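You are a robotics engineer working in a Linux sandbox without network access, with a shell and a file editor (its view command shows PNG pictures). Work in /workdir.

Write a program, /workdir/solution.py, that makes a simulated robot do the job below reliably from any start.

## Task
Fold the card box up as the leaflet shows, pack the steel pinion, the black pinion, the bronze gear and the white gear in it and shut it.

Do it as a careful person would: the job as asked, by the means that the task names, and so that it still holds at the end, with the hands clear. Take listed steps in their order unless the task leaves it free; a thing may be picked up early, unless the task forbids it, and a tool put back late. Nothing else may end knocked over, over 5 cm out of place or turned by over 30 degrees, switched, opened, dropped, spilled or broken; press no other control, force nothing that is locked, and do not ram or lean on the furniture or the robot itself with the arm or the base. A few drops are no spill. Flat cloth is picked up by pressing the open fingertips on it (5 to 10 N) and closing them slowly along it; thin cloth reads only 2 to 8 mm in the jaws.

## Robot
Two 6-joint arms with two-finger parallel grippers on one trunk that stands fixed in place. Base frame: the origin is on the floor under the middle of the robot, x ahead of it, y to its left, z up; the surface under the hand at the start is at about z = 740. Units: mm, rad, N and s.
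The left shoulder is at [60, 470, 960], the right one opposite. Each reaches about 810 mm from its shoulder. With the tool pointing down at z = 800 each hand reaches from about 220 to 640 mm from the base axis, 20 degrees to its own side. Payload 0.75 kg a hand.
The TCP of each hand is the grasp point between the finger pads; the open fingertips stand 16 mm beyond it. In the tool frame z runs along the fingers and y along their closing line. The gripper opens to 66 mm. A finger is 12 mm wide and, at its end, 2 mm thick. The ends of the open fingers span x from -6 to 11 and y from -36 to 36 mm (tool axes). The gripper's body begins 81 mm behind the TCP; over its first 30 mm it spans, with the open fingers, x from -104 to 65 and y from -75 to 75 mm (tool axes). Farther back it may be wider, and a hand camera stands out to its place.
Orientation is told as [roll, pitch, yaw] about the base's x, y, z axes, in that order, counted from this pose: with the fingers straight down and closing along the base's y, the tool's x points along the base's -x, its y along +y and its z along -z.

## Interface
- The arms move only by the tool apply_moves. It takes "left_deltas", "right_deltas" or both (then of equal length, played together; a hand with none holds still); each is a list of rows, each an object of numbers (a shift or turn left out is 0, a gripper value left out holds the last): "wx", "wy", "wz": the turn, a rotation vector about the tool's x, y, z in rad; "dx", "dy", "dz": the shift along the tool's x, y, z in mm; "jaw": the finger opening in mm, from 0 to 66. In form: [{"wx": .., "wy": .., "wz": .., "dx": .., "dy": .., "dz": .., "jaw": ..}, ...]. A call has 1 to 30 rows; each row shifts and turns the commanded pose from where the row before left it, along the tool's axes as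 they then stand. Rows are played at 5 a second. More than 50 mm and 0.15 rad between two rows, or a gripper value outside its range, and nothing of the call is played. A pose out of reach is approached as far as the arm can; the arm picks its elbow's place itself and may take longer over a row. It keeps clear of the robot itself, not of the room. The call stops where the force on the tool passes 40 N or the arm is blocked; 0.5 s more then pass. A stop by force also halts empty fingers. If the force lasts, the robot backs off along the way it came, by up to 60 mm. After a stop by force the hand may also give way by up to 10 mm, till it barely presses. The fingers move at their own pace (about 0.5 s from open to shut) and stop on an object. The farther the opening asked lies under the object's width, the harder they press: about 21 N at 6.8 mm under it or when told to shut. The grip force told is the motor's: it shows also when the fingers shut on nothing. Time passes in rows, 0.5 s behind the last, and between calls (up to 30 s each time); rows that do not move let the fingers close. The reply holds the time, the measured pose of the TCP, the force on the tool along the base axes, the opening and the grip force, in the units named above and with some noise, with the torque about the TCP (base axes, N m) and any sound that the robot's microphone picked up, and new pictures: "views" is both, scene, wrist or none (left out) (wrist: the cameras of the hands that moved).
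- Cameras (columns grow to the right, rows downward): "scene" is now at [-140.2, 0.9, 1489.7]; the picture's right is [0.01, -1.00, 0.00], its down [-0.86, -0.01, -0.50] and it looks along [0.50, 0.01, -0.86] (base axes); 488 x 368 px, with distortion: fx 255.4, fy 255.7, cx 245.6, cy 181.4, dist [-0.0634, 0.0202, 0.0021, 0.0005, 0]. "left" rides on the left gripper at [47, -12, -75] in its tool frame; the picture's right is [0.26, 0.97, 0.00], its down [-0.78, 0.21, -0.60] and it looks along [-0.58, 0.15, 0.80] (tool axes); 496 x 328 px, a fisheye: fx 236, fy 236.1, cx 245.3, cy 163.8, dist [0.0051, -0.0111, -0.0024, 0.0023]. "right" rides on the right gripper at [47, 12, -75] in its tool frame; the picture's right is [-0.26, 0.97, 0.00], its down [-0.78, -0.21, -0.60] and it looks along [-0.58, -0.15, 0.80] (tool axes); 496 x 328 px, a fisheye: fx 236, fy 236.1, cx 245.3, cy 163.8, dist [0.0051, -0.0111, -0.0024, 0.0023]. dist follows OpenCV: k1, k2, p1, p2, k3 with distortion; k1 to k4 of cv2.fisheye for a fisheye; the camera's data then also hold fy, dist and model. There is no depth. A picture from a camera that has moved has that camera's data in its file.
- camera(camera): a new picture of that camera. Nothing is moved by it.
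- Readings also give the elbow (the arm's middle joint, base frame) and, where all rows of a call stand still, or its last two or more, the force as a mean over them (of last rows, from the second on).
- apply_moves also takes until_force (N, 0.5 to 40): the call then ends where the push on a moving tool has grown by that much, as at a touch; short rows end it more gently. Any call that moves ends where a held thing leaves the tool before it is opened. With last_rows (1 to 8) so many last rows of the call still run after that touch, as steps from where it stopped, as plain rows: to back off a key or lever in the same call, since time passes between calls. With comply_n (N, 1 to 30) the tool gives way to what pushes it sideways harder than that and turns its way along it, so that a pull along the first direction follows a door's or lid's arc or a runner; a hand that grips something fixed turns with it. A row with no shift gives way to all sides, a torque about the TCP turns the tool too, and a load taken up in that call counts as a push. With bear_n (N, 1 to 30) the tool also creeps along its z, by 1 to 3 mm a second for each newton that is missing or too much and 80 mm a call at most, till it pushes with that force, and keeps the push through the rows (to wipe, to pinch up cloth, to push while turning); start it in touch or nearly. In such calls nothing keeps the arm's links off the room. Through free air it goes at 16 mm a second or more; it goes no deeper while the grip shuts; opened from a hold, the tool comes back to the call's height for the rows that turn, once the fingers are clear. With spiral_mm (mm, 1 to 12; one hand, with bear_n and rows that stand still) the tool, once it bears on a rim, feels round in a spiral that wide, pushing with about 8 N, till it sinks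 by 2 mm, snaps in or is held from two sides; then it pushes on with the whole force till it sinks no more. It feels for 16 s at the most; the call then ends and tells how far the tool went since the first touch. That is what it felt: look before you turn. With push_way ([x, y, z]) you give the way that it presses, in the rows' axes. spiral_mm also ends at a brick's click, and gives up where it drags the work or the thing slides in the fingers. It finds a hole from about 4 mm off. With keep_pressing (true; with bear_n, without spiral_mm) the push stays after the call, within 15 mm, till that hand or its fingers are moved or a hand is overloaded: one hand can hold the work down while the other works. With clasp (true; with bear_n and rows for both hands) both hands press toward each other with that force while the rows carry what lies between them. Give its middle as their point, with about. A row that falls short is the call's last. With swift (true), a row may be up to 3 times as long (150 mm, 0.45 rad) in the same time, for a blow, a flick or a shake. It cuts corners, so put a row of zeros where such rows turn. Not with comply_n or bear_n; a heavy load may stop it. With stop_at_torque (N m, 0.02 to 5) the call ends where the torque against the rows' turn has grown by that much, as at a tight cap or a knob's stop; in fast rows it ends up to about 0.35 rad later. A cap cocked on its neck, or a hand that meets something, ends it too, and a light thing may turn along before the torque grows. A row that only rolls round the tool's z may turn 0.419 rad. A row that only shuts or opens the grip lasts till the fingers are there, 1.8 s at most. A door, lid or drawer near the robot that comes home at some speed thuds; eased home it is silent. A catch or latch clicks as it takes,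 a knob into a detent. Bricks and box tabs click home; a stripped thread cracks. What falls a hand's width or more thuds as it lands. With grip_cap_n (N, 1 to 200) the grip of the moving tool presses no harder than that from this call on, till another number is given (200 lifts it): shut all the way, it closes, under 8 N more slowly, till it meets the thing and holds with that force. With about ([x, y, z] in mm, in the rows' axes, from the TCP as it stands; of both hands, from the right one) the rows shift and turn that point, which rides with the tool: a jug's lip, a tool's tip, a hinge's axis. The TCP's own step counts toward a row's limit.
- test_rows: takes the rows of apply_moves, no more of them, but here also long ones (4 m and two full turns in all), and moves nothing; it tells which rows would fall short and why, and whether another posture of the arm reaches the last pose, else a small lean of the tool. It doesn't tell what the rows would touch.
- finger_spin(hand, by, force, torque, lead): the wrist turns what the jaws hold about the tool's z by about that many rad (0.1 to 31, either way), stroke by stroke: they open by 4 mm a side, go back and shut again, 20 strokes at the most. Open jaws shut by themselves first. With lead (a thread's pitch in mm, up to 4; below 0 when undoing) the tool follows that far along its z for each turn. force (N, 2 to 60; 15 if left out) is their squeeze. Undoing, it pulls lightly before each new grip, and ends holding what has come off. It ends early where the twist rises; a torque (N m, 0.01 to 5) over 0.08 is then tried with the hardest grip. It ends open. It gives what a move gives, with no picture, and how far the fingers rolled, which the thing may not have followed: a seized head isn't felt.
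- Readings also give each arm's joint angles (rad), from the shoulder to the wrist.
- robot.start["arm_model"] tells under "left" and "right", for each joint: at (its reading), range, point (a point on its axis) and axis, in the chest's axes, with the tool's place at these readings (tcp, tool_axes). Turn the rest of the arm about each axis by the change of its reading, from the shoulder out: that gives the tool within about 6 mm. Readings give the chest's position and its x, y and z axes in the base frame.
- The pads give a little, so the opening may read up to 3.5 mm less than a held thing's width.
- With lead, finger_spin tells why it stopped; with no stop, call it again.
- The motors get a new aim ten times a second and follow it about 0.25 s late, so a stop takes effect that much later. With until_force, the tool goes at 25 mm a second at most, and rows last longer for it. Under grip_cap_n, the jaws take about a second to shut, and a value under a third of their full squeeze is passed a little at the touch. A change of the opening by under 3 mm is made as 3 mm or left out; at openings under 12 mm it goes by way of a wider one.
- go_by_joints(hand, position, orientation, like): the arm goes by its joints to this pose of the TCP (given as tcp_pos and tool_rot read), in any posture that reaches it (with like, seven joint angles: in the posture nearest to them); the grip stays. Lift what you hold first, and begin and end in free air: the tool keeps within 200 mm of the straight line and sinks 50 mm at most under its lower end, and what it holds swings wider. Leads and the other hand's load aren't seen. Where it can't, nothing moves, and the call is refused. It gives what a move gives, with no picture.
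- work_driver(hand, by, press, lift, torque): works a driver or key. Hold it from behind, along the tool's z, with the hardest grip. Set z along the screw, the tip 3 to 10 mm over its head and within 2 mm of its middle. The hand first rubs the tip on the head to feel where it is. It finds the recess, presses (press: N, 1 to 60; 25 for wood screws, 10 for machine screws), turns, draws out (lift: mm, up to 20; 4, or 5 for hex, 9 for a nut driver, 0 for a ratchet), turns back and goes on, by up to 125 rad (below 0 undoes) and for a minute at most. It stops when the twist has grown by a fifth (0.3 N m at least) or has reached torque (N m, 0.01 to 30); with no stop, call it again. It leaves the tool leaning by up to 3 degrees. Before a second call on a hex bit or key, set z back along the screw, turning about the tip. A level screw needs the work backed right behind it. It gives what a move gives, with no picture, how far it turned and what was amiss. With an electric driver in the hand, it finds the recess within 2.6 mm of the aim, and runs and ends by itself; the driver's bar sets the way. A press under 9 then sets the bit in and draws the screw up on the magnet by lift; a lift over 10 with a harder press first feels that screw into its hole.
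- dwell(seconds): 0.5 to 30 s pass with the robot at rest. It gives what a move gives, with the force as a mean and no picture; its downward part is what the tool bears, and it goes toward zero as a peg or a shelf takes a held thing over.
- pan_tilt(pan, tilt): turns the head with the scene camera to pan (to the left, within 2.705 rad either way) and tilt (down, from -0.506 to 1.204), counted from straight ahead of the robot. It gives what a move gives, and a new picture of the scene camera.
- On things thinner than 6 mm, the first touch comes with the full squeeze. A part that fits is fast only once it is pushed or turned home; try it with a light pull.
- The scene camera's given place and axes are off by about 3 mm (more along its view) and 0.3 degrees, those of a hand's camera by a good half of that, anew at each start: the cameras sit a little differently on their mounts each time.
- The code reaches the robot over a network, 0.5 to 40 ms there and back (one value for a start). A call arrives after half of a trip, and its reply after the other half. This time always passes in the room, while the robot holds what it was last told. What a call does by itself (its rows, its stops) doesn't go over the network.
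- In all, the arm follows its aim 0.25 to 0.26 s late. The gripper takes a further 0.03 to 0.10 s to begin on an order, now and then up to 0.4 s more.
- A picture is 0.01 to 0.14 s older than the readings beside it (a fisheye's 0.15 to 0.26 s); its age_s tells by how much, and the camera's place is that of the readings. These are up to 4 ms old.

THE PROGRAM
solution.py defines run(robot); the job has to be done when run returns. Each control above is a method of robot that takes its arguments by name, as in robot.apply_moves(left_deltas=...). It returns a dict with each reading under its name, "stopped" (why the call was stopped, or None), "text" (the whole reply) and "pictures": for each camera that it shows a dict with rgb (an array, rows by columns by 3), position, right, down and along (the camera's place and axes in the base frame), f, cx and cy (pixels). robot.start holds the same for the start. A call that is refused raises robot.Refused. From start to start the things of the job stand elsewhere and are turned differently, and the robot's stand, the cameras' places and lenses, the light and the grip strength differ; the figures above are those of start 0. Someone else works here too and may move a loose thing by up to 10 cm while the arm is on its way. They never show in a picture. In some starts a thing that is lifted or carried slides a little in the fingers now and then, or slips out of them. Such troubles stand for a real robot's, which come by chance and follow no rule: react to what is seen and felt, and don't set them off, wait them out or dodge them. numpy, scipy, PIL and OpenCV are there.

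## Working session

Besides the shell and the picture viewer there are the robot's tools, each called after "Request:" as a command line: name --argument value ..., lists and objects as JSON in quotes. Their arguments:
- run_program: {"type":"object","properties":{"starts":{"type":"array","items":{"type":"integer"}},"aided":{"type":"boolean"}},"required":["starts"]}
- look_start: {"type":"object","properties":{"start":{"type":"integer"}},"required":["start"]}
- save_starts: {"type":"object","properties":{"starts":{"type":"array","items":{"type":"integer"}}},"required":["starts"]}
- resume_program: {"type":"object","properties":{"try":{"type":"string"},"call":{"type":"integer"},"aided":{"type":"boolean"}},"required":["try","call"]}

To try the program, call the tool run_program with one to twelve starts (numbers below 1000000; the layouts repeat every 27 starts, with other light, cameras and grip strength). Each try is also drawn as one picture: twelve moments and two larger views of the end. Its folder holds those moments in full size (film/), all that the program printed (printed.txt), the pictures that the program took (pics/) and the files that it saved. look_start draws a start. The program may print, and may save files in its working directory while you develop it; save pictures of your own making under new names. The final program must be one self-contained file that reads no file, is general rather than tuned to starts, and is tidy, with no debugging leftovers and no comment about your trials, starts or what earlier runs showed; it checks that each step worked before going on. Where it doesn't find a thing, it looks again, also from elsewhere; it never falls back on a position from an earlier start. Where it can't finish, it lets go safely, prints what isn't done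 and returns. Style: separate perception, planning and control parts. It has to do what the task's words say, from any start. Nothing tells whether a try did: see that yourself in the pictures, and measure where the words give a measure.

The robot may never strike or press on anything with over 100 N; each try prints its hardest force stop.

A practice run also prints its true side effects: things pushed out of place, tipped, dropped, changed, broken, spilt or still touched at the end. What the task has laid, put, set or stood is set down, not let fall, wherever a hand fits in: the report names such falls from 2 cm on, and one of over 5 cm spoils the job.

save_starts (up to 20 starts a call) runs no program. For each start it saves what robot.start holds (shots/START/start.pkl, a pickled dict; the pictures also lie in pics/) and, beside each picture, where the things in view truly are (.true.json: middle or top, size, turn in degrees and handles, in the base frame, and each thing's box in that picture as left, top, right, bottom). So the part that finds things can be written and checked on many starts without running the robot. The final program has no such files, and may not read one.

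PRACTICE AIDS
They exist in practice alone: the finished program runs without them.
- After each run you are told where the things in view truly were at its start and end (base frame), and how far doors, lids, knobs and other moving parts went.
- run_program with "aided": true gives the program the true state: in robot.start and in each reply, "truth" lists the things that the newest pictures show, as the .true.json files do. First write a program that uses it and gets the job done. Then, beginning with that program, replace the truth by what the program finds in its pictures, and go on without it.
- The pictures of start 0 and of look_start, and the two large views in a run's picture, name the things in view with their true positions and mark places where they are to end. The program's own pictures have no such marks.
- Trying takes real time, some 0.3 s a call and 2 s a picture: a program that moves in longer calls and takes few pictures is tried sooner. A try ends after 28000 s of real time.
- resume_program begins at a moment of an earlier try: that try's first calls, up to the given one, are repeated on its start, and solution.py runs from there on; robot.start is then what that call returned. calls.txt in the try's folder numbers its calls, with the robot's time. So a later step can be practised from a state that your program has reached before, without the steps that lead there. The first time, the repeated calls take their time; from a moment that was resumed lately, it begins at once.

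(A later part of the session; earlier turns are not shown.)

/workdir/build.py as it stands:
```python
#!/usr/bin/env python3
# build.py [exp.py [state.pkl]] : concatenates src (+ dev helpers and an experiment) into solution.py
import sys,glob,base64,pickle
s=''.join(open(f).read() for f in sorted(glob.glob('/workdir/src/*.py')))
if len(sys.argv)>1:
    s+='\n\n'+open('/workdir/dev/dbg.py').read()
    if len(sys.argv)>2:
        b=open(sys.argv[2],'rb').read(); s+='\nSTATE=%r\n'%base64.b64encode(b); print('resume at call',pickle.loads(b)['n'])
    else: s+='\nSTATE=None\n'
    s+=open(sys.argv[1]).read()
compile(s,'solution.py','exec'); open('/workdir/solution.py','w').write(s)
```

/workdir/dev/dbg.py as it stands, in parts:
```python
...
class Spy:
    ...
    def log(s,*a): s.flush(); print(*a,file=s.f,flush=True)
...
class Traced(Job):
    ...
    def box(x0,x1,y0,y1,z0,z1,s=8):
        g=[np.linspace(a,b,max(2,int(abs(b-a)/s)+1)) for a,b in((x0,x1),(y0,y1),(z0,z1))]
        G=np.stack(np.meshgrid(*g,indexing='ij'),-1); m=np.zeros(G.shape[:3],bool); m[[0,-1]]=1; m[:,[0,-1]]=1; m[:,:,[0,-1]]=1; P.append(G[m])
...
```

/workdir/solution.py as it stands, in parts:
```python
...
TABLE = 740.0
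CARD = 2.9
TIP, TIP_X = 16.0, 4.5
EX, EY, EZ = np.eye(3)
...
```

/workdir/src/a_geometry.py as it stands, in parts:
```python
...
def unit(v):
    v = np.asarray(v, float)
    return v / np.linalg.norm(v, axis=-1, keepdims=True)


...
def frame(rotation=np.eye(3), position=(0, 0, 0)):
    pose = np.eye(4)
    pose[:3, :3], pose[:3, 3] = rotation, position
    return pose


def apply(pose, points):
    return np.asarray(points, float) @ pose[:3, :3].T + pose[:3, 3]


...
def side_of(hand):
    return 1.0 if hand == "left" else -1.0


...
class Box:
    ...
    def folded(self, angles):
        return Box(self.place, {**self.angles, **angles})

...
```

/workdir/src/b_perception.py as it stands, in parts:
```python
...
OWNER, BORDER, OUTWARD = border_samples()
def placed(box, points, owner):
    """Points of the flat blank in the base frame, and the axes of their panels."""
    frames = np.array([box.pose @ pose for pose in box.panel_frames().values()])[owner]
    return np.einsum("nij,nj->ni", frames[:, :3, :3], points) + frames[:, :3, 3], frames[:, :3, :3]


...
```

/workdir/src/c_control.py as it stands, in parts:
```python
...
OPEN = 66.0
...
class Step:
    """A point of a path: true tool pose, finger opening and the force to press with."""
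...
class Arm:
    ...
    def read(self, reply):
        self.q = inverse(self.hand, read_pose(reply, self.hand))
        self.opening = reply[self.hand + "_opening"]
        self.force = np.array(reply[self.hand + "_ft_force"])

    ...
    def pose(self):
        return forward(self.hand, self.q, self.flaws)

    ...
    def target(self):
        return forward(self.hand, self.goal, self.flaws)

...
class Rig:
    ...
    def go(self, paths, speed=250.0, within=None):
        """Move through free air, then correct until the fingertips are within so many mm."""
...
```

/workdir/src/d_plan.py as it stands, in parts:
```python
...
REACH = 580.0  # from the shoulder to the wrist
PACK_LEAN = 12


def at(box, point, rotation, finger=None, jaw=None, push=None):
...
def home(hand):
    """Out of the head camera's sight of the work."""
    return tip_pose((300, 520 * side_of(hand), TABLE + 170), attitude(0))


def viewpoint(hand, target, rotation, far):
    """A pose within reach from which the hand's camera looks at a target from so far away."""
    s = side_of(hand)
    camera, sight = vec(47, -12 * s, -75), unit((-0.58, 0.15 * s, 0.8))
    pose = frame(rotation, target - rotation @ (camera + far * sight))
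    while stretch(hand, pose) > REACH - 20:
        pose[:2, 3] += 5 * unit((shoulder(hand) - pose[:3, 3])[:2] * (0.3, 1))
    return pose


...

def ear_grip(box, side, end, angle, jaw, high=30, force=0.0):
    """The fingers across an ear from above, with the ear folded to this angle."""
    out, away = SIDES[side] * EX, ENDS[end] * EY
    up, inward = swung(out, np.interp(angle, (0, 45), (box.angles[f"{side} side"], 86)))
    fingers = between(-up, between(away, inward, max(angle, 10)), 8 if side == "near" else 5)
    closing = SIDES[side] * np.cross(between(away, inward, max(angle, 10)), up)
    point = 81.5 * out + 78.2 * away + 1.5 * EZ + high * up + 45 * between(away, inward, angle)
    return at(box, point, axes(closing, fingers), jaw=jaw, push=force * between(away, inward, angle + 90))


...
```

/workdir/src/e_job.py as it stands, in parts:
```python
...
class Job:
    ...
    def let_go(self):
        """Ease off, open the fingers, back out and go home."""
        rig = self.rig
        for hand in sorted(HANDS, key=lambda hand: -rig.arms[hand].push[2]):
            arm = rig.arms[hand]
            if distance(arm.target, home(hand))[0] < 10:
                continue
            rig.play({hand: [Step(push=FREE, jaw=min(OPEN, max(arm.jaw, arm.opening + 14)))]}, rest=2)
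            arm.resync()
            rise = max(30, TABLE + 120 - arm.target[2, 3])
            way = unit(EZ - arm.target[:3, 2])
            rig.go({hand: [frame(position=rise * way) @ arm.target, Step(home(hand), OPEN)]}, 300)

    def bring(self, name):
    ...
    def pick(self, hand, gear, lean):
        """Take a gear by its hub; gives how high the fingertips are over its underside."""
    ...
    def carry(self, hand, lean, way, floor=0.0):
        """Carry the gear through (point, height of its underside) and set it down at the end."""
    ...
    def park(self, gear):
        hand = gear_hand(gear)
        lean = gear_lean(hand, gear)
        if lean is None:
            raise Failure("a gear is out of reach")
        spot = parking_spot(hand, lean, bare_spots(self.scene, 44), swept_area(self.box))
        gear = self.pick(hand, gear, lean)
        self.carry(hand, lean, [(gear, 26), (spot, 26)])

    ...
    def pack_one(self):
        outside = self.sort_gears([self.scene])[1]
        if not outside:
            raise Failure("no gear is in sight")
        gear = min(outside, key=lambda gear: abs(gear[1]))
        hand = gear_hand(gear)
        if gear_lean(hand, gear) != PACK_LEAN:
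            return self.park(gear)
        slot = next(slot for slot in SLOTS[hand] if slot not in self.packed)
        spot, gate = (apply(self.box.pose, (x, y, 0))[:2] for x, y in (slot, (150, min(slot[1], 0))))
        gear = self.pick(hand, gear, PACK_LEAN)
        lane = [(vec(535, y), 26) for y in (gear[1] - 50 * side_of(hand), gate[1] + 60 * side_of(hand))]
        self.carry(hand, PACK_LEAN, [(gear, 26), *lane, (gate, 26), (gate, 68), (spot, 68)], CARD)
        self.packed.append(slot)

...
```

```bash
cd /workdir && grep -n "hold(" dev/e[2-9].py dev/e1[0-3].py dev/p1.py | cut -c1-200; cat dev/p1.py | head -40; ls src dev/dry.py dev/dbg.py dev/full.py; grep -n "def close\|def give_up" src/e_job.py
```

```text
dev/e2.py:8:    F.hold('left',0,20,h,7)
dev/e3.py:8:        F.hold(H,0,-42*e,h,26)
dev/e4.py:8:    F.hold('left',0,20,h,7); F.mark('held')
dev/e10.py:43:    F.hold('right',0,10,h,28); F.note('hold'); F.mark('held')
dev/p1.py:8:            F.hold('left',0,16,h,7)
dev/p1.py:20:        F.hold(H,0,-40*e,h,26)
dev/p1.py:30:    F.hold('left',0,20,h,7)
def sides(F):
    rig=F.rig
    for name,x,y,r,hl in (('near',408,45,attitude(105,8,15),33),('far',354,-80,attitude(78,-12,21),28)):
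        h=leaning('left',hl); s=SIDES[name]
        for attempt in range(3):
            F.drag(vec(x,y,0),{'left':(0,200),'right':(0,-60)}); F.look(); F.note('drag')
            rig.go({'right':[at(F.box,(s*60,-130,100),attitude(0,0,10)),at(F.box,(s*60,-130,100),r)]})
            F.hold('left',0,16,h,7)
            try: F.fold_side(name,r); ok=True
            except Failure as e: print('FAIL',e); F.release('right',70); ok=False
            F.release('left',70); rig.go({'left':[at(F.box,(0,200,100),h)],'right':[at(F.box,(0,-130,100),attitude(0,0,10))]}); F.look({name+' side':87,name+' front ear':-15,name+' back ear':-15}); F.mark(name)
            if ok: break
        if not DRY: assert F.box.angles[name+' side']>70
def ears(F):
    rig=F.rig
    for e in (-1,1):
        W,H=('right','left') if e<0 else ('left','right'); h=attitude(-90*e,0,26*e)
        F.drag(vec(375,45*e,0),{'left':(0,200),'right':(0,-135)}); F.look(); F.note('drag')
        rig.go({W:[at(F.box,(-20,150*e,100),attitude(0,0,-5*e))],H:[at(F.box,(0,-100*e,100),h)]})
        F.hold(H,0,-40*e,h,26)
        for name in SIDES:
            if name=='far': rig.go({W:[at(F.box,(40,130*e,100),attitude(0,0,0))]})
            F.fold_ear(name,e); F.look({'%s %s ear'%(name,'front' if e<0 else 'back'):88})
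        F.release(H,80)
        rig.go({W:[at(F.box,(0,170*e,100),attitude(0,0,-10*e))],H:[at(F.box,(0,-170*e,100),attitude(0,0,10*e))]}); F.look()
    F.mark('ears')
def front(F):
    rig=F.rig; h=attitude(90,0,-26)
    rig.go({'right':[at(F.box,(0,-170,100),attitude(0,0,10))],'left':[at(F.box,(0,100,100),h)]})
    F.hold('left',0,20,h,7)
    F.raise_front(); F.look(); F.mark('front')
    F.roll_front(); F.look(); F.mark('rolled')
def script(F):
    sides(F); ears(F); front(F)
dev/dbg.py
dev/dry.py
dev/full.py

src:
a_geometry.py
b_perception.py
c_control.py
d_plan.py
e_job.py
23:    def close(self):
26:    def give_up(self):
```

```bash
cd /workdir && python3 - <<'EOF'
p='/workdir/src/e_job.py'; s=open(p).read()
old=s[s.index("        spot, gate = (apply(self.box.pose"):s.index("        self.packed.append(slot)")]
s=s.replace(old,'''        gear = self.pick(hand, gear, PACK_LEAN)
        self.carry(hand, PACK_LEAN, packing_way(self.box, hand, gear, slot), CARD)
''')
open(p,'w').write(s)
p='/workdir/src/d_plan.py'; s=open(p).read()
s=s.replace('''def ear_grip(''','''def packing_way(box, hand, gear, slot):
    """(point, height) from a gear to its slot: low over the table, round the lid, over a wall."""
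    lane = [(175, 250), (165, 120), (130, 45)] if hand == "left" else [(slot[0], -128)]
    *lane, spot = (apply(box.pose, (*point, 0))[:2] for point in (*lane, slot))
    return [(point, LOW) for point in (gear, *lane)] + [(lane[-1], 68), (spot, 68)]


def ear_grip(''')
s=s.replace("PACK_LEAN = 12\n","PACK_LEAN = 12\nLOW = 26.0  # gears are carried this high, just clear of the others\n")
open(p,'w').write(s)
p='/workdir/src/e_job.py'; s=open(p).read()
s=s.replace("[(gear, 26), (spot, 26)]","[(gear, LOW), (spot, LOW)]")
open(p,'w').write(s)
EOF
python3 dev/dry.py packing | grep -A100 "^packing" | grep -v "xmax 6[0-4]. | $"; ./build.py dev/full.py
```

```text
packing t 727 calls 268
   carry:1106<pack_one:1157 xmax 630 | lB:fW=5
   carry:1109<pack_one:1157  | lB:fB=4
   let_go:1047  | lt:Lid=0 lt:Fl=0 lB:Fl=0
packing t 749 calls 279
   carry:1109<pack_one:1157  | rB:Rim=9 rB:In=8
packing t 772 calls 290
   carry:1106<pack_one:1157 xmax 631 | lB:fW=5
   carry:1109<pack_one:1157  | lB:nS=9
   let_go:1047  | lB:Fl=0 lt:Lid=4 lt:Fl=3 lt:nW=1 lB:nW=8
packing t 794 calls 301
   carry:1109<pack_one:1157  | rB:In=10 rB:nS=9
shutting the lid t 815 calls 312
t 864 calls 330
```

```bash
cd /workdir && python3 - <<'EOF'
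p='/workdir/src/d_plan.py'; s=open(p).read()
s=s.replace("[(175, 250), (165, 120), (130, 45)]","[(185, 250), (178, 110), (135, 35)]")
open(p,'w').write(s)
p='/workdir/src/e_job.py'; s=open(p).read()
s=s.replace('''            rise = max(30, TABLE + 120 - arm.target[2, 3])
            way = unit(EZ - arm.target[:3, 2])
            rig.go({hand: [frame(position=rise * way) @ arm.target, Step(home(hand), OPEN)]}, 300)
''','''            rig.go({hand: way_home(hand, arm.target, self.box.folded(self.unsure))}, 300)
''')
open(p,'w').write(s)
p='/workdir/src/d_plan.py'; s=open(p).read()
s=s.replace('''def viewpoint(''','''def way_home(hand, pose, box):
    """Up and out along the fingers, then over all the card that stands on the hand's side."""
    card = placed(box, BORDER, OWNER)[0]
    tip = apply(pose, TIP * EZ)
    top = max([TABLE + 75, *card[(card[:, 1] - tip[1]) * side_of(hand) > -30, 2]])
    out = frame(position=np.clip(top + 30 - tip[2], 0, 90) * unit(EZ - pose[:3, 2])) @ pose
    over, end = out.copy(), home(hand)
    over[2, 3] = max(out[2, 3], top + 45)
    end[2, 3] = max(end[2, 3], over[2, 3])
    return [out, over, Step(end, OPEN), home(hand)]


def viewpoint(''')
open(p,'w').write(s)
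EOF
python3 dev/dry.py "" | grep -v "xmax 6[0-4]. | $" | grep "let_go\|^[a-zA-Z]\|carry"; ./build.py dev/full.py
```

```text
folding the near side up t 69 calls 23
   let_go:1055  | lt:floor=2
folding the far side up t 158 calls 57
   let_go:1055 hands 23 | 
   let_go:1057 hands 25 | 
   let_go:1055  | lt:floor=2
folding the front ears in t 248 calls 91
   let_go:1055  | lt:floor=2
folding the back ears in t 342 calls 122
   let_go:1055  | rt:floor=2 rB:fF=0 rB:nF=0
raising the front wall t 437 calls 153
   let_go:1055  | lt:floor=2 lB:fB=7 lB:nB=7
rolling the inner wall over t 501 calls 185
   let_go:1055  | lt:floor=2 lB:fB=0 lB:nB=0
pressing the tabs home t 543 calls 202
   let_go:1055  | rt:Rim=2 rt:In=2
raising the back wall t 561 calls 210
   let_go:1055  | rt:Fr=3 rt:In=3
folding the near wing t 604 calls 224
   let_go:1055  | rt:floor=2
folding the far wing t 654 calls 240
   let_go:1055  | rt:floor=2
folding the flap t 697 calls 254
   let_go:1055  | rt:floor=2
packing t 738 calls 268
   carry:1119<pack_one:1167  | lB:fB=4
packing t 761 calls 279
   carry:1119<pack_one:1167  | rB:Rim=9 rB:In=8
packing t 783 calls 290
   carry:1119<pack_one:1167  | lB:nS=9
packing t 806 calls 301
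   carry:1119<pack_one:1167  | rB:In=10 rB:nS=9
shutting the lid t 828 calls 312
   let_go:1055<close:937  | rt:Lid=0
t 878 calls 330
```

Request:
run_program --starts '[0]' --aided true

```text
start 0: the program ran to its end; ended at 1199 s after 689 calls; force stops 1, the hardest at 40 N; side effects: none; picture: runs/055_start0/film.png
truly, at the start (base frame, mm): card box middle [381.0, 28.0, 741.0], turned 0.0 degrees; steel pinion middle [606.0, 103.0, 749.0], turned -39.0 degrees; card box inside top [381.0, 29.0, 743.0], turned 0.0 degrees; black pinion middle [591.0, 231.0, 749.0], turned 88.0 degrees; bronze gear middle [583.0, 299.0, 749.0], turned -73.0 degrees; white gear middle [583.0, -101.0, 749.0], turned 9.0 degrees; card box front wall middle [380.0, -81.0, 741.0], turned to -0.0 degrees (shut 90.0, open 0.0); card box wall top middle [380.0, -110.0, 741.0], turned to -0.0 degrees (shut 90.0, open 0.0); card box inner wall middle [380.0, -140.0, 741.0], turned to -0.0 degrees (shut 90.0, open 0.0); card box left front ear middle [272.0, -79.0, 741.0], turned to -0.0 degrees (shut 90.0, open 0.0); card box left side middle [273.0, 29.0, 741.0], turned to -0.0 degrees (shut 90.0, open 0.0); card box right front ear middle [488.0, -81.0, 741.0], turned to -0.0 degrees (shut 90.0, open 0.0); card box lid middle [383.0, 239.0, 741.0], turned to 0.0 degrees (shut 90.0, open 0.0); card box back wall middle [382.0, 136.0, 741.0], turned to -0.0 degrees (shut 90.0, open 0.0); card box right side middle [489.0, 27.0, 741.0], turned to -0.0 degrees (shut 90.0, open 0.0); card box left lid wing middle [285.0, 243.0, 741.0], turned to 0.0 degrees (shut 90.0, open 0.0)
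truly, at the end (base frame, mm): card box middle [450.0, 37.0, 742.0], turned 27.0 degrees; steel pinion middle [497.0, 486.0, 749.0], turned -23.0 degrees; card box inside top [449.0, 39.0, 743.0], turned 27.0 degrees; black pinion middle [547.0, 441.0, 749.0], turned 87.0 degrees; bronze gear middle [564.0, 496.0, 749.0], turned -110.0 degrees; white gear middle [563.0, -484.0, 749.0], turned -53.0 degrees; card box lid flap middle [307.0, 312.0, 742.0], turned to 0.3 degrees (shut 90.0, open 0.0); card box right lid wing middle [438.0, 272.0, 742.0], turned to 0.3 degrees (shut 90.0, open 0.0); card box lid middle [353.0, 225.0, 741.0], turned to 0.0 degrees (shut 90.0, open 0.0); card box left lid wing middle [265.0, 183.0, 742.0], turned to 0.4 degrees (shut 90.0, open 0.0); card box right back ear middle [459.0, 150.0, 770.0], turned to 53.6 degrees (shut 90.0, open 0.0); card box back wall middle [400.0, 133.0, 742.0], turned to -0.0 degrees (shut 90.0, open 0.0)
truly, parts that move: card box front wall turns from 90 (shut) to 0 (open) degrees: -0 at the start, -0.2 to 0.6 on the way, 0.2 at the end; card box wall top turns from 90 (shut) to 0 (open) degrees: -0 at the start, -0.3 to 0.9 on the way, 0.4 at the end; card box inner wall turns from 90 (shut) to 0 (open) degrees: -0 at the start, -0 to 0.4 on the way, 0.3 at the end; card box left front ear turns from 90 (shut) to 0 (open) degrees: -0 at the start, -28.5 to 145.5 on the way, 79.4 at the end; card box left side turns from 90 (shut) to 0 (open) degrees: -0 at the start, -0 to 147.1 on the way, 69.6 at the end; card box right front ear turns from 90 (shut) to 0 (open) degrees: -0 at the start, -27.4 to 146.6 on the way, 85.6 at the end; card box lid turns from 90 (shut) to 0 (open) degrees: 0 at the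 start, -0.4 to 0.1 on the way, 0 at the end; card box back wall turns from 90 (shut) to 0 (open) degrees: -0 at the start, -0.8 to 0.5 on the way, -0 at the end
e right arm cannot reach [584. -87. 774.]
setting the gears aside: the right arm cannot reach [584. -87. 774.]
setting the gears aside: the right arm cannot reach [584. -88. 774.]
setting the gears aside: the right arm cannot reach [584. -88. 774.]
setting the gears aside: no gear is in the fingers
setting the gears aside: the right arm cannot reach [576. -91. 769.]
setting the gears aside: no gear is in the fingers
setting the gears aside: no gear is in the fingers
folding the near side up: it did not work in several tries
setting the gears aside: the move was stopped: stopped in row 3 (left hand): the held thing left the tool; the commanded pose is now the measured one
setting the gears aside: no gear is in the fingers
folding the back ears in: the move was stopped: stopped in row 27 (left hand): the force on the tool passed its limit at 40 N (the readings are from after the stop); the commanded pose is now the measured one
setting the gears aside: the gear is no longer there
setting the gears aside: the gear is no longer there
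setting the gears aside: the gear is no longer there
setting the gears aside: the gear is no longer there
setting the gears aside: the gear is no longer there
setting the gears aside: the gear is no longer there
setting the gears aside: the gear is no longer there
setting the gears aside: the gear is no longer there
setting the gears aside: the gear is no longer there
setting the gears aside: the gear is no longer there
setting the gears aside: the gear is no longer there
setting the gears aside: the gear is no longer there
folding the back ears in: it did not work in several tries
setting the gears aside: the gear is no longer there
setting the gears aside: the gear is no longer there
setting the gears aside: the gear is no longer there
setting the gears aside: the gear is no longer there
setting the gears aside: the gear is no longer there
setting the gears aside: the gear is no longer there
setting the gears aside: the gear is no longer there
setting the gears aside: the gear is no longer there
setting the gears aside: the gear is no longer there
setting the gears aside: the gear is no longer there
setting the gears aside: the gear is no longer there
setting the gears aside: the gear is no longer there
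folding the back ears in: it did not work in several tries
Not done: setting the gears aside it did not work in several tries
calls 689 pics 145 t 0 real 1153 {'the near side up': 3, 'the gears aside': 51, 'the back ears in': 4}
```

```bash
cd /workdir && wc runs/055_start0/log.txt && sed -n '20,135p' runs/055_start0/log.txt | grep -v "survey" | cut -c1-170
```

```text
  870 12392 92087 runs/055_start0/log.txt
   LOOK (375,27,-0.7) err(-5.7,-1.5,-0.7) 
== 48 t0 folding the near side up
== 48 t0 setting the gears aside
#49 pick:1096<park:1128  L(192,265,73) e(-4,-3,-3) F(-13,4,1) j66  left joints allow a turn about the tool's z of: [2.967, -2.967]
#50 pick:1097<park:1128 pic left  
#51 pick:1100<park:1128  L(203,256,15) e(-2,-4,-1) F(1,0,7) j56  left joints allow a turn about the tool's z of: [2.967, -2.967]
#52 pick:1100<park:1128  L(204,263,15) e(-1,3,-2) F(10,-3,-6) j56  left joints allow a turn about the tool's z of: [2.967, -2.967]
#53 pick:1100<park:1128  L(205,257,17) e(0,-3,-0) F(3,0,-6) j56  left joints allow a turn about the tool's z of: [2.967, -2.967]
#54 pick:1100<park:1128  L(204,262,16) e(-1,1,-0) F(9,-3,-5) j56  left joints allow a turn about the tool's z of: [2.967, -3.142]
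#55 pick:1100<park:1128  L(206,261,17) e(1,1,0) F(10,-3,-5) j56  left joints allow a turn about the tool's z of: [2.967, -3.142]
#56 pick:1101<park:1128  L(206,260,17) e(1,0,4) F(14,-5,-6) j29  left joints allow a turn about the tool's z of: [2.967, -3.142]
#57 pick:1102<park:1128  L(206,260,15) e(0,0,-0) F(-6,2,10) j29  left joints allow a turn about the tool's z of: [2.967, -3.142]
#58 pick:1103<park:1128  L(207,260,15) e(1,0,0) F(-7,2,7) j0 br(577,299,750,0) left joints allow a turn about the tool's z of: [2.967, -3.142]
!!  no gear is in the fingers
#59 let_go:1055<clear_gears:1140  L(208,258,15) e(293,-234,-155) F(0,0,4) j14 br(578,302,749,0) left joints allow a turn about the tool's z of: [2.967, -3.142]
#60 let_go:1057<clear_gears:1140  L(-83,490,173) e(-2,-2,3) F(10,2,-2) j66 br(575,302,749,0) left joints allow a turn about the tool's z of: [2.618, -3.316]
#61 look:1021<clear_gears:1140 pic scene  
   LOOK (375,27,-0.7) err(-5.8,-1.5,-0.7) 
== 61 t0 setting the gears aside
#62 pick:1096<park:1128  L(186,274,76) e(-4,2,0) F(-14,4,-0) j66  left joints allow a turn about the tool's z of: [2.967, -2.967]
#63 pick:1097<park:1128 pic left  
#64 pick:1100<park:1128  L(194,265,15) e(-4,1,-1) F(-2,1,3) j56  left joints allow a turn about the tool's z of: [2.967, -2.967]
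#65 pick:1100<park:1128  L(202,264,20) e(4,0,3) F(-14,4,3) j56  left joints allow a turn about the tool's z of: [2.967, -2.967]
#66 pick:1100<park:1128  L(194,265,13) e(-3,1,-4) F(4,-1,3) j56  left joints allow a turn about the tool's z of: [2.967, -2.967]
#67 pick:1100<park:1128  L(200,263,20) e(2,-1,4) F(-8,3,1) j56  left joints allow a turn about the tool's z of: [2.967, -2.967]
#68 pick:1100<park:1128  L(197,265,15) e(0,1,-2) F(9,-3,-0) j56  left joints allow a turn about the tool's z of: [2.967, -2.967]
#69 pick:1101<park:1128  L(198,266,15) e(0,2,2) F(4,0,0) j30 br(573,298,750,0) left joints allow a turn about the tool's z of: [2.967, -2.967]
#70 pick:1102<park:1128  L(198,266,15) e(0,0,-0) F(2,-1,14) j29  left joints allow a turn about the tool's z of: [2.967, -3.142]
#71 pick:1103<park:1128  L(198,265,15) e(0,-1,0) F(8,-3,11) j0 br(568,302,750,0) left joints allow a turn about the tool's z of: [2.967, -3.142]
!!  no gear is in the fingers
#72 let_go:1055<clear_gears:1140  L(198,263,15) e(284,-228,-155) F(0,-3,8) j14 br(570,306,749,0) left joints allow a turn about the tool's z of: [2.967, -3.142]
#73 let_go:1057<clear_gears:1140  L(-81,494,173) e(0,2,3) F(10,2,-1) j66 br(565,309,749,0) left joints allow a turn about the tool's z of: [2.618, -3.316]
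#74 look:1021<clear_gears:1140 pic scene  
   LOOK (375,27,-0.7) err(-5.8,-1.5,-0.7) 
== 74 t0 setting the gears aside
#75 pick:1096<park:1128  L(178,283,76) e(-1,4,0) F(-12,4,2) j66  left joints allow a turn about the tool's z of: [2.967, -2.967]
#76 pick:1097<park:1128 pic left  
#77 pick:1100<park:1128  L(185,275,15) e(0,3,-1) F(4,-1,3) j56  left joints allow a turn about the tool's z of: [2.967, -2.967]
#78 pick:1100<park:1128  L(188,269,19) e(3,-3,3) F(-11,3,1) j56  left joints allow a turn about the tool's z of: [2.967, -2.967]
#79 pick:1100<park:1128  L(183,272,13) e(-2,1,-3) F(7,-2,-0) j56  left joints allow a turn about the tool's z of: [2.967, -2.967]
#80 pick:1100<park:1128  L(187,272,19) e(1,1,2) F(-3,0,-2) j56  left joints allow a turn about the tool's z of: [2.967, -3.142]
#81 pick:1100<park:1128  L(184,273,14) e(-1,1,-2) F(13,-3,-4) j56  left joints allow a turn about the tool's z of: [2.967, -2.967]
#82 pick:1101<park:1128  L(185,274,15) e(0,2,3) F(13,-3,-1) j29 br(564,305,749,0) left joints allow a turn about the tool's z of: [2.967, -2.967]
#83 pick:1102<park:1128  L(186,273,15) e(0,0,-0) F(5,-1,14) j29  left joints allow a turn about the tool's z of: [2.967, -2.967]
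#84 pick:1103<park:1128  L(186,272,15) e(0,0,0) F(-2,0,3) j0 br(557,312,750,0) left joints allow a turn about the tool's z of: [2.967, -2.967] | stopped in row 4 (left ha
!!  the move was stopped: stopped in row 4 (left hand): the held thing left the tool; the commanded pose is now the measured one
#85 let_go:1055<clear_gears:1140  L(187,272,16) e(272,-219,-154) F(0,0,-0) j14  left joints allow a turn about the tool's z of: [2.967, -2.967]
#86 let_go:1057<clear_gears:1140  L(-81,491,171) e(0,-1,1) F(10,2,-2) j66  left joints allow a turn about the tool's z of: [2.618, -3.316]
#87 look:1021<clear_gears:1140 pic scene  
   LOOK (375,26,-0.7) err(-5.8,-1.5,-0.7) 
== 87 t0 setting the gears aside
#88 pick:1096<park:1128  L(165,284,78) e(-3,1,2) F(-12,5,1) j66  left joints allow a turn about the tool's z of: [2.967, -2.967]
#89 pick:1097<park:1128 pic left  
#90 pick:1100<park:1128  L(173,275,14) e(-4,1,-2) F(-9,3,4) j56  left joints allow a turn about the tool's z of: [2.967, -2.967]
#91 pick:1100<park:1128  L(183,271,21) e(6,-3,5) F(-13,3,4) j56  left joints allow a turn about the tool's z of: [2.967, -3.142]
#92 pick:1100<park:1128  L(176,273,15) e(-1,0,-1) F(4,-2,1) j56  left joints allow a turn about the tool's z of: [2.967, -3.142]
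#93 pick:1100<park:1128  L(175,275,16) e(-1,2,-1) F(-11,3,1) j56  left joints allow a turn about the tool's z of: [2.967, -2.967]
#94 pick:1100<park:1128  L(177,274,17) e(0,1,0) F(-10,4,2) j56  left joints allow a turn about the tool's z of: [2.967, -3.142]
#95 pick:1101<park:1128  L(179,273,18) e(2,0,5) F(-10,4,2) j29  left joints allow a turn about the tool's z of: [2.967, -3.142]
#96 pick:1102<park:1128  L(180,273,15) e(0,0,-0) F(-2,1,9) j29  left joints allow a turn about the tool's z of: [2.967, -3.142]
#97 pick:1103<park:1128  L(181,272,15) e(1,-1,0) F(-11,3,5) j0 br(551,311,749,0) left joints allow a turn about the tool's z of: [2.967, -3.142]
!!  no gear is in the fingers
#98 let_go:1055<clear_gears:1140  L(182,271,16) e(268,-221,-154) F(-14,3,3) j14 br(552,313,749,0) left joints allow a turn about the tool's z of: [2.967, -3.142]
#99 let_go:1057<clear_gears:1140  L(-85,489,173) e(-4,-3,3) F(10,2,-2) j66 br(550,314,749,0) left joints allow a turn about the tool's z of: [2.618, -3.316]
#100 look:1021<clear_gears:1140 pic scene  
   LOOK (375,26,-0.7) err(-5.7,-1.5,-0.7) 
== 100 t0 setting the gears aside
#101 pick:1096<park:1128  L(160,285,77) e(-3,2,1) F(-12,4,1) j66  left joints allow a turn about the tool's z of: [2.967, -2.967]
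#102 pick:1097<park:1128 pic left  
#103 pick:1100<park:1128  L(170,276,16) e(0,2,-0) F(2,0,4) j56  left joints allow a turn about the tool's z of: [2.967, -2.967]
#104 pick:1100<park:1128  L(171,274,17) e(0,0,1) F(-12,4,3) j56  left joints allow a turn about the tool's z of: [2.967, -3.142]
#105 pick:1101<park:1128  L(171,274,17) e(0,0,5) F(-7,2,3) j29  left joints allow a turn about the tool's z of: [2.967, -3.142]
#106 pick:1102<park:1128  L(174,273,15) e(0,0,-0) F(-7,3,7) j29 br(552,312,749,0) left joints allow a turn about the tool's z of: [2.967, -3.142]
#107 pick:1103<park:1128  L(174,272,15) e(1,-1,-0) F(-13,4,4) j0 br(543,310,749,0) left joints allow a turn about the tool's z of: [2.967, -3.142]
!!  no gear is in the fingers
#108 let_go:1055<clear_gears:1140  L(175,271,16) e(261,-221,-154) F(-12,3,2) j14 br(544,312,749,0) left joints allow a turn about the tool's z of: [2.967, -3.142]
#109 let_go:1057<clear_gears:1140  L(-85,489,172) e(-4,-3,2) F(8,2,-3) j66  left joints allow a turn about the tool's z of: [2.618, -3.316]
#110 look:1021<clear_gears:1140 pic scene  
   LOOK (375,27,-0.7) err(-5.7,-1.5,-0.7) 
== 110 t0 setting the gears aside
#111 pick:1096<park:1128  L(155,285,78) e(-3,3,2) F(-12,4,1) j66  left joints allow a turn about the tool's z of: [2.967, -2.967]
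#112 pick:1097<park:1128 pic left  
#113 pick:1100<park:1128  L(162,276,16) e(-3,2,-1) F(1,0,3) j56  left joints allow a turn about the tool's z of: [2.967, -2.967]
#114 pick:1100<park:1128  L(166,274,18) e(1,-1,1) F(-10,3,3) j56  left joints allow a turn about the tool's z of: [2.967, -3.142]
#115 pick:1101<park:1128  L(166,273,18) e(1,-1,5) F(-5,2,3) j29  left joints allow a turn about the tool's z of: [2.967, -3.142]
#116 pick:1102<park:1128  L(169,272,15) e(0,0,-0) F(-1,-1,9) j29 br(547,311,749,0) left joints allow a turn about the tool's z of: [2.967, -3.142]
#117 pick:1103<park:1128  L(171,271,15) e(2,-1,0) F(-11,3,5) j0 br(541,311,749,0) left joints allow a turn about the tool's z of: [2.967, -3.142]
```

View /workdir/runs/055_start0/film.png

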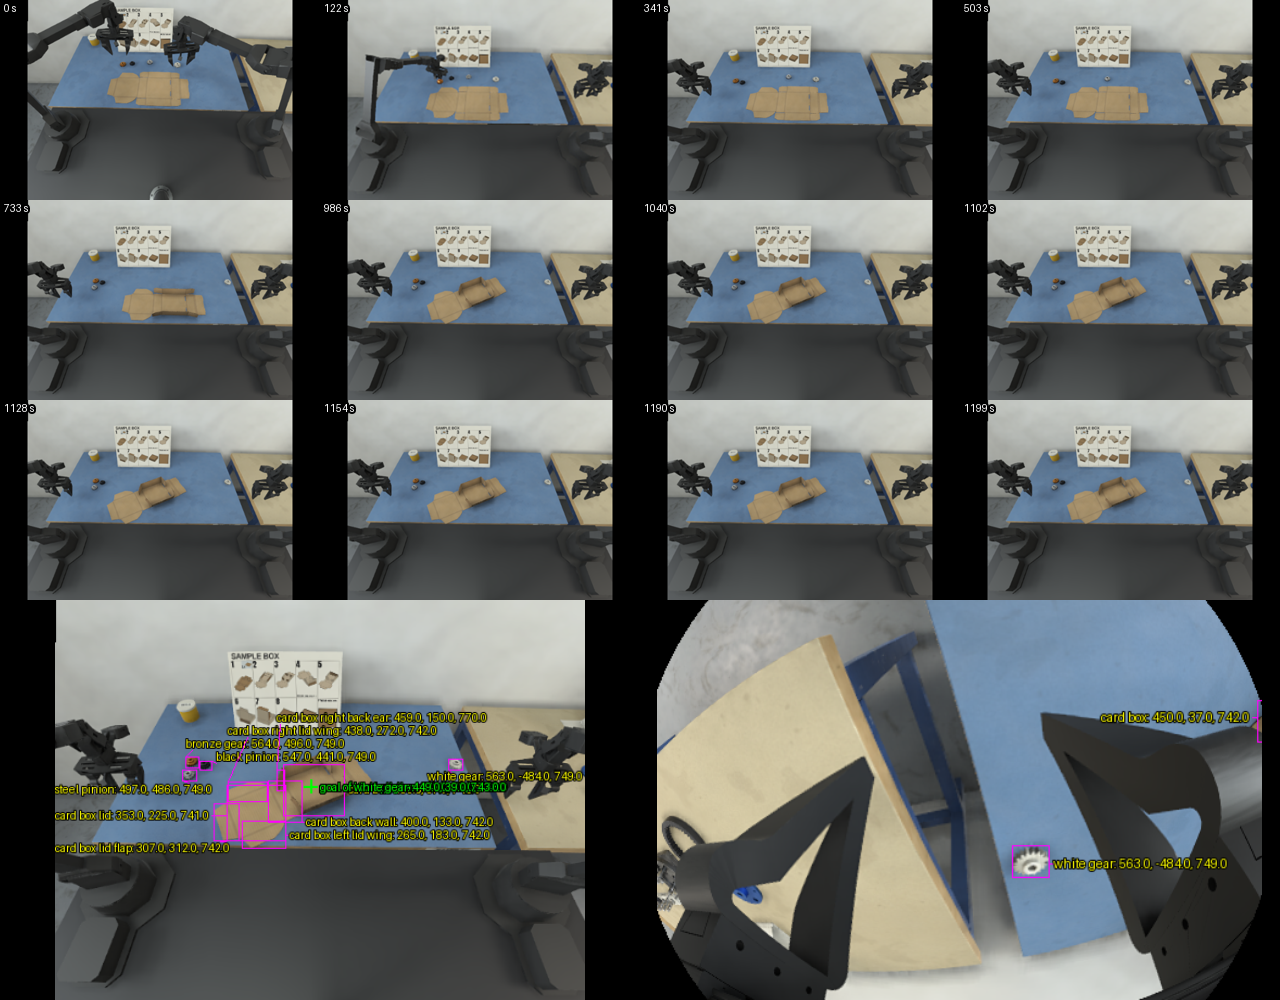

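```bash
cd /workdir && cat > lg.sh <<'EOF'
#!/bin/bash
# lg.sh run from to : compact log between call numbers
awk -v a=$2 -v b=$3 '/^#/{n=substr($1,2)+0} n>=a&&n<=b' runs/$1*/log.txt | sed -E 's/(left|right) joints allow a turn about the tool.s z of: \[[^]]*\]( \| )?//g; s/<[a-z_]+:[0-9]+//; s/the commanded pose is now.*//; s/ +$//' | grep -v "pic scene$" | cut -c1-190
EOF
chmod +x lg.sh; grep -n "^==\|^!!" runs/055_start0/log.txt | cut -d: -f2- | cut -c1-90 | awk '{printf "%s; ", $0}' | sed 's/setting the gears aside/G/g; s/t0 //g; s/no gear is in the fingers/nogear/g; s/the gear is no longer there/gone/g' | cut -c1-2500
```

```text
== 48 folding the near side up; == 48 G; !!  nogear; == 61 G; !!  nogear; == 74 G; !!  the move was stopped: stopped in row 4 (left hand): the held thing left the tool; the ; == 87 G; !!  nogear; == 100 G; !!  nogear; == 110 G; !!  nogear; == 120 G; !!  nogear; == 130 G; !!  nogear; == 143 G; !!  nogear; == 152 G; !!  nogear; == 163 G; !!  nogear; == 176 G; !!  nogear; !!  it did not work in several tries; == 189 folding the near side up; == 189 G; == 208 G; !!  nogear; == 221 G; == 237 G; !!  the right arm cannot reach [584. -87. 774.]; == 242 G; !!  the right arm cannot reach [584. -87. 774.]; == 247 G; !!  the right arm cannot reach [584. -88. 774.]; == 252 G; !!  the right arm cannot reach [584. -88. 774.]; == 257 G; !!  nogear; == 269 G; !!  the right arm cannot reach [576. -91. 769.]; == 280 G; !!  nogear; == 289 G; !!  nogear; == 302 G; !!  it did not work in several tries; == 321 folding the near side up; == 321 G; !!  the move was stopped: stopped in row 3 (left hand): the held thing left the tool; the ; == 335 G; !!  nogear; == 348 G; == 414 t626 folding the far side up; == 465 t740 folding the front ears in; == 507 t841 folding the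 back ears in; !!  the move was stopped: stopped in row 27 (left hand): the force on the tool passed its ; == 535 t909 folding the back ears in; == 558 t964 folding the back ears in; == 567 G; !!  gone; == 572 G; !!  gone; == 577 G; !!  gone; == 582 G; !!  gone; == 587 G; !!  gone; == 592 G; !!  gone; == 597 G; !!  gone; == 602 G; !!  gone; == 607 G; !!  gone; == 612 G; !!  gone; == 617 G; !!  gone; == 622 G; !!  gone; !!  it did not work in several tries; == 628 folding the back ears in; == 628 G; !!  gone; == 633 G; !!  gone; == 638 G; !!  gone; == 643 G; !!  gone; == 648 G; !!  gone; == 653 G; !!  gone; == 658 G; !!  gone; == 663 G; !!  gone; == 668 G; !!  gone; == 673 G; !!  gone; == 678 G; !!  gone; == 683 G; !!  gone; !!  it did not work in several tries; == 689 end; 
```

```bash
cd /workdir && ls runs/055_start0/pics | sed -n '22,34p'; ls runs/055_start0/pics | wc -l
```

```text
018_left.png
020_left.json
020_left.png
022_left.json
022_left.png
025_left.json
025_left.png
027_left.json
027_left.png
031_right.json
031_right.png
034_right.json
034_right.png
300
```

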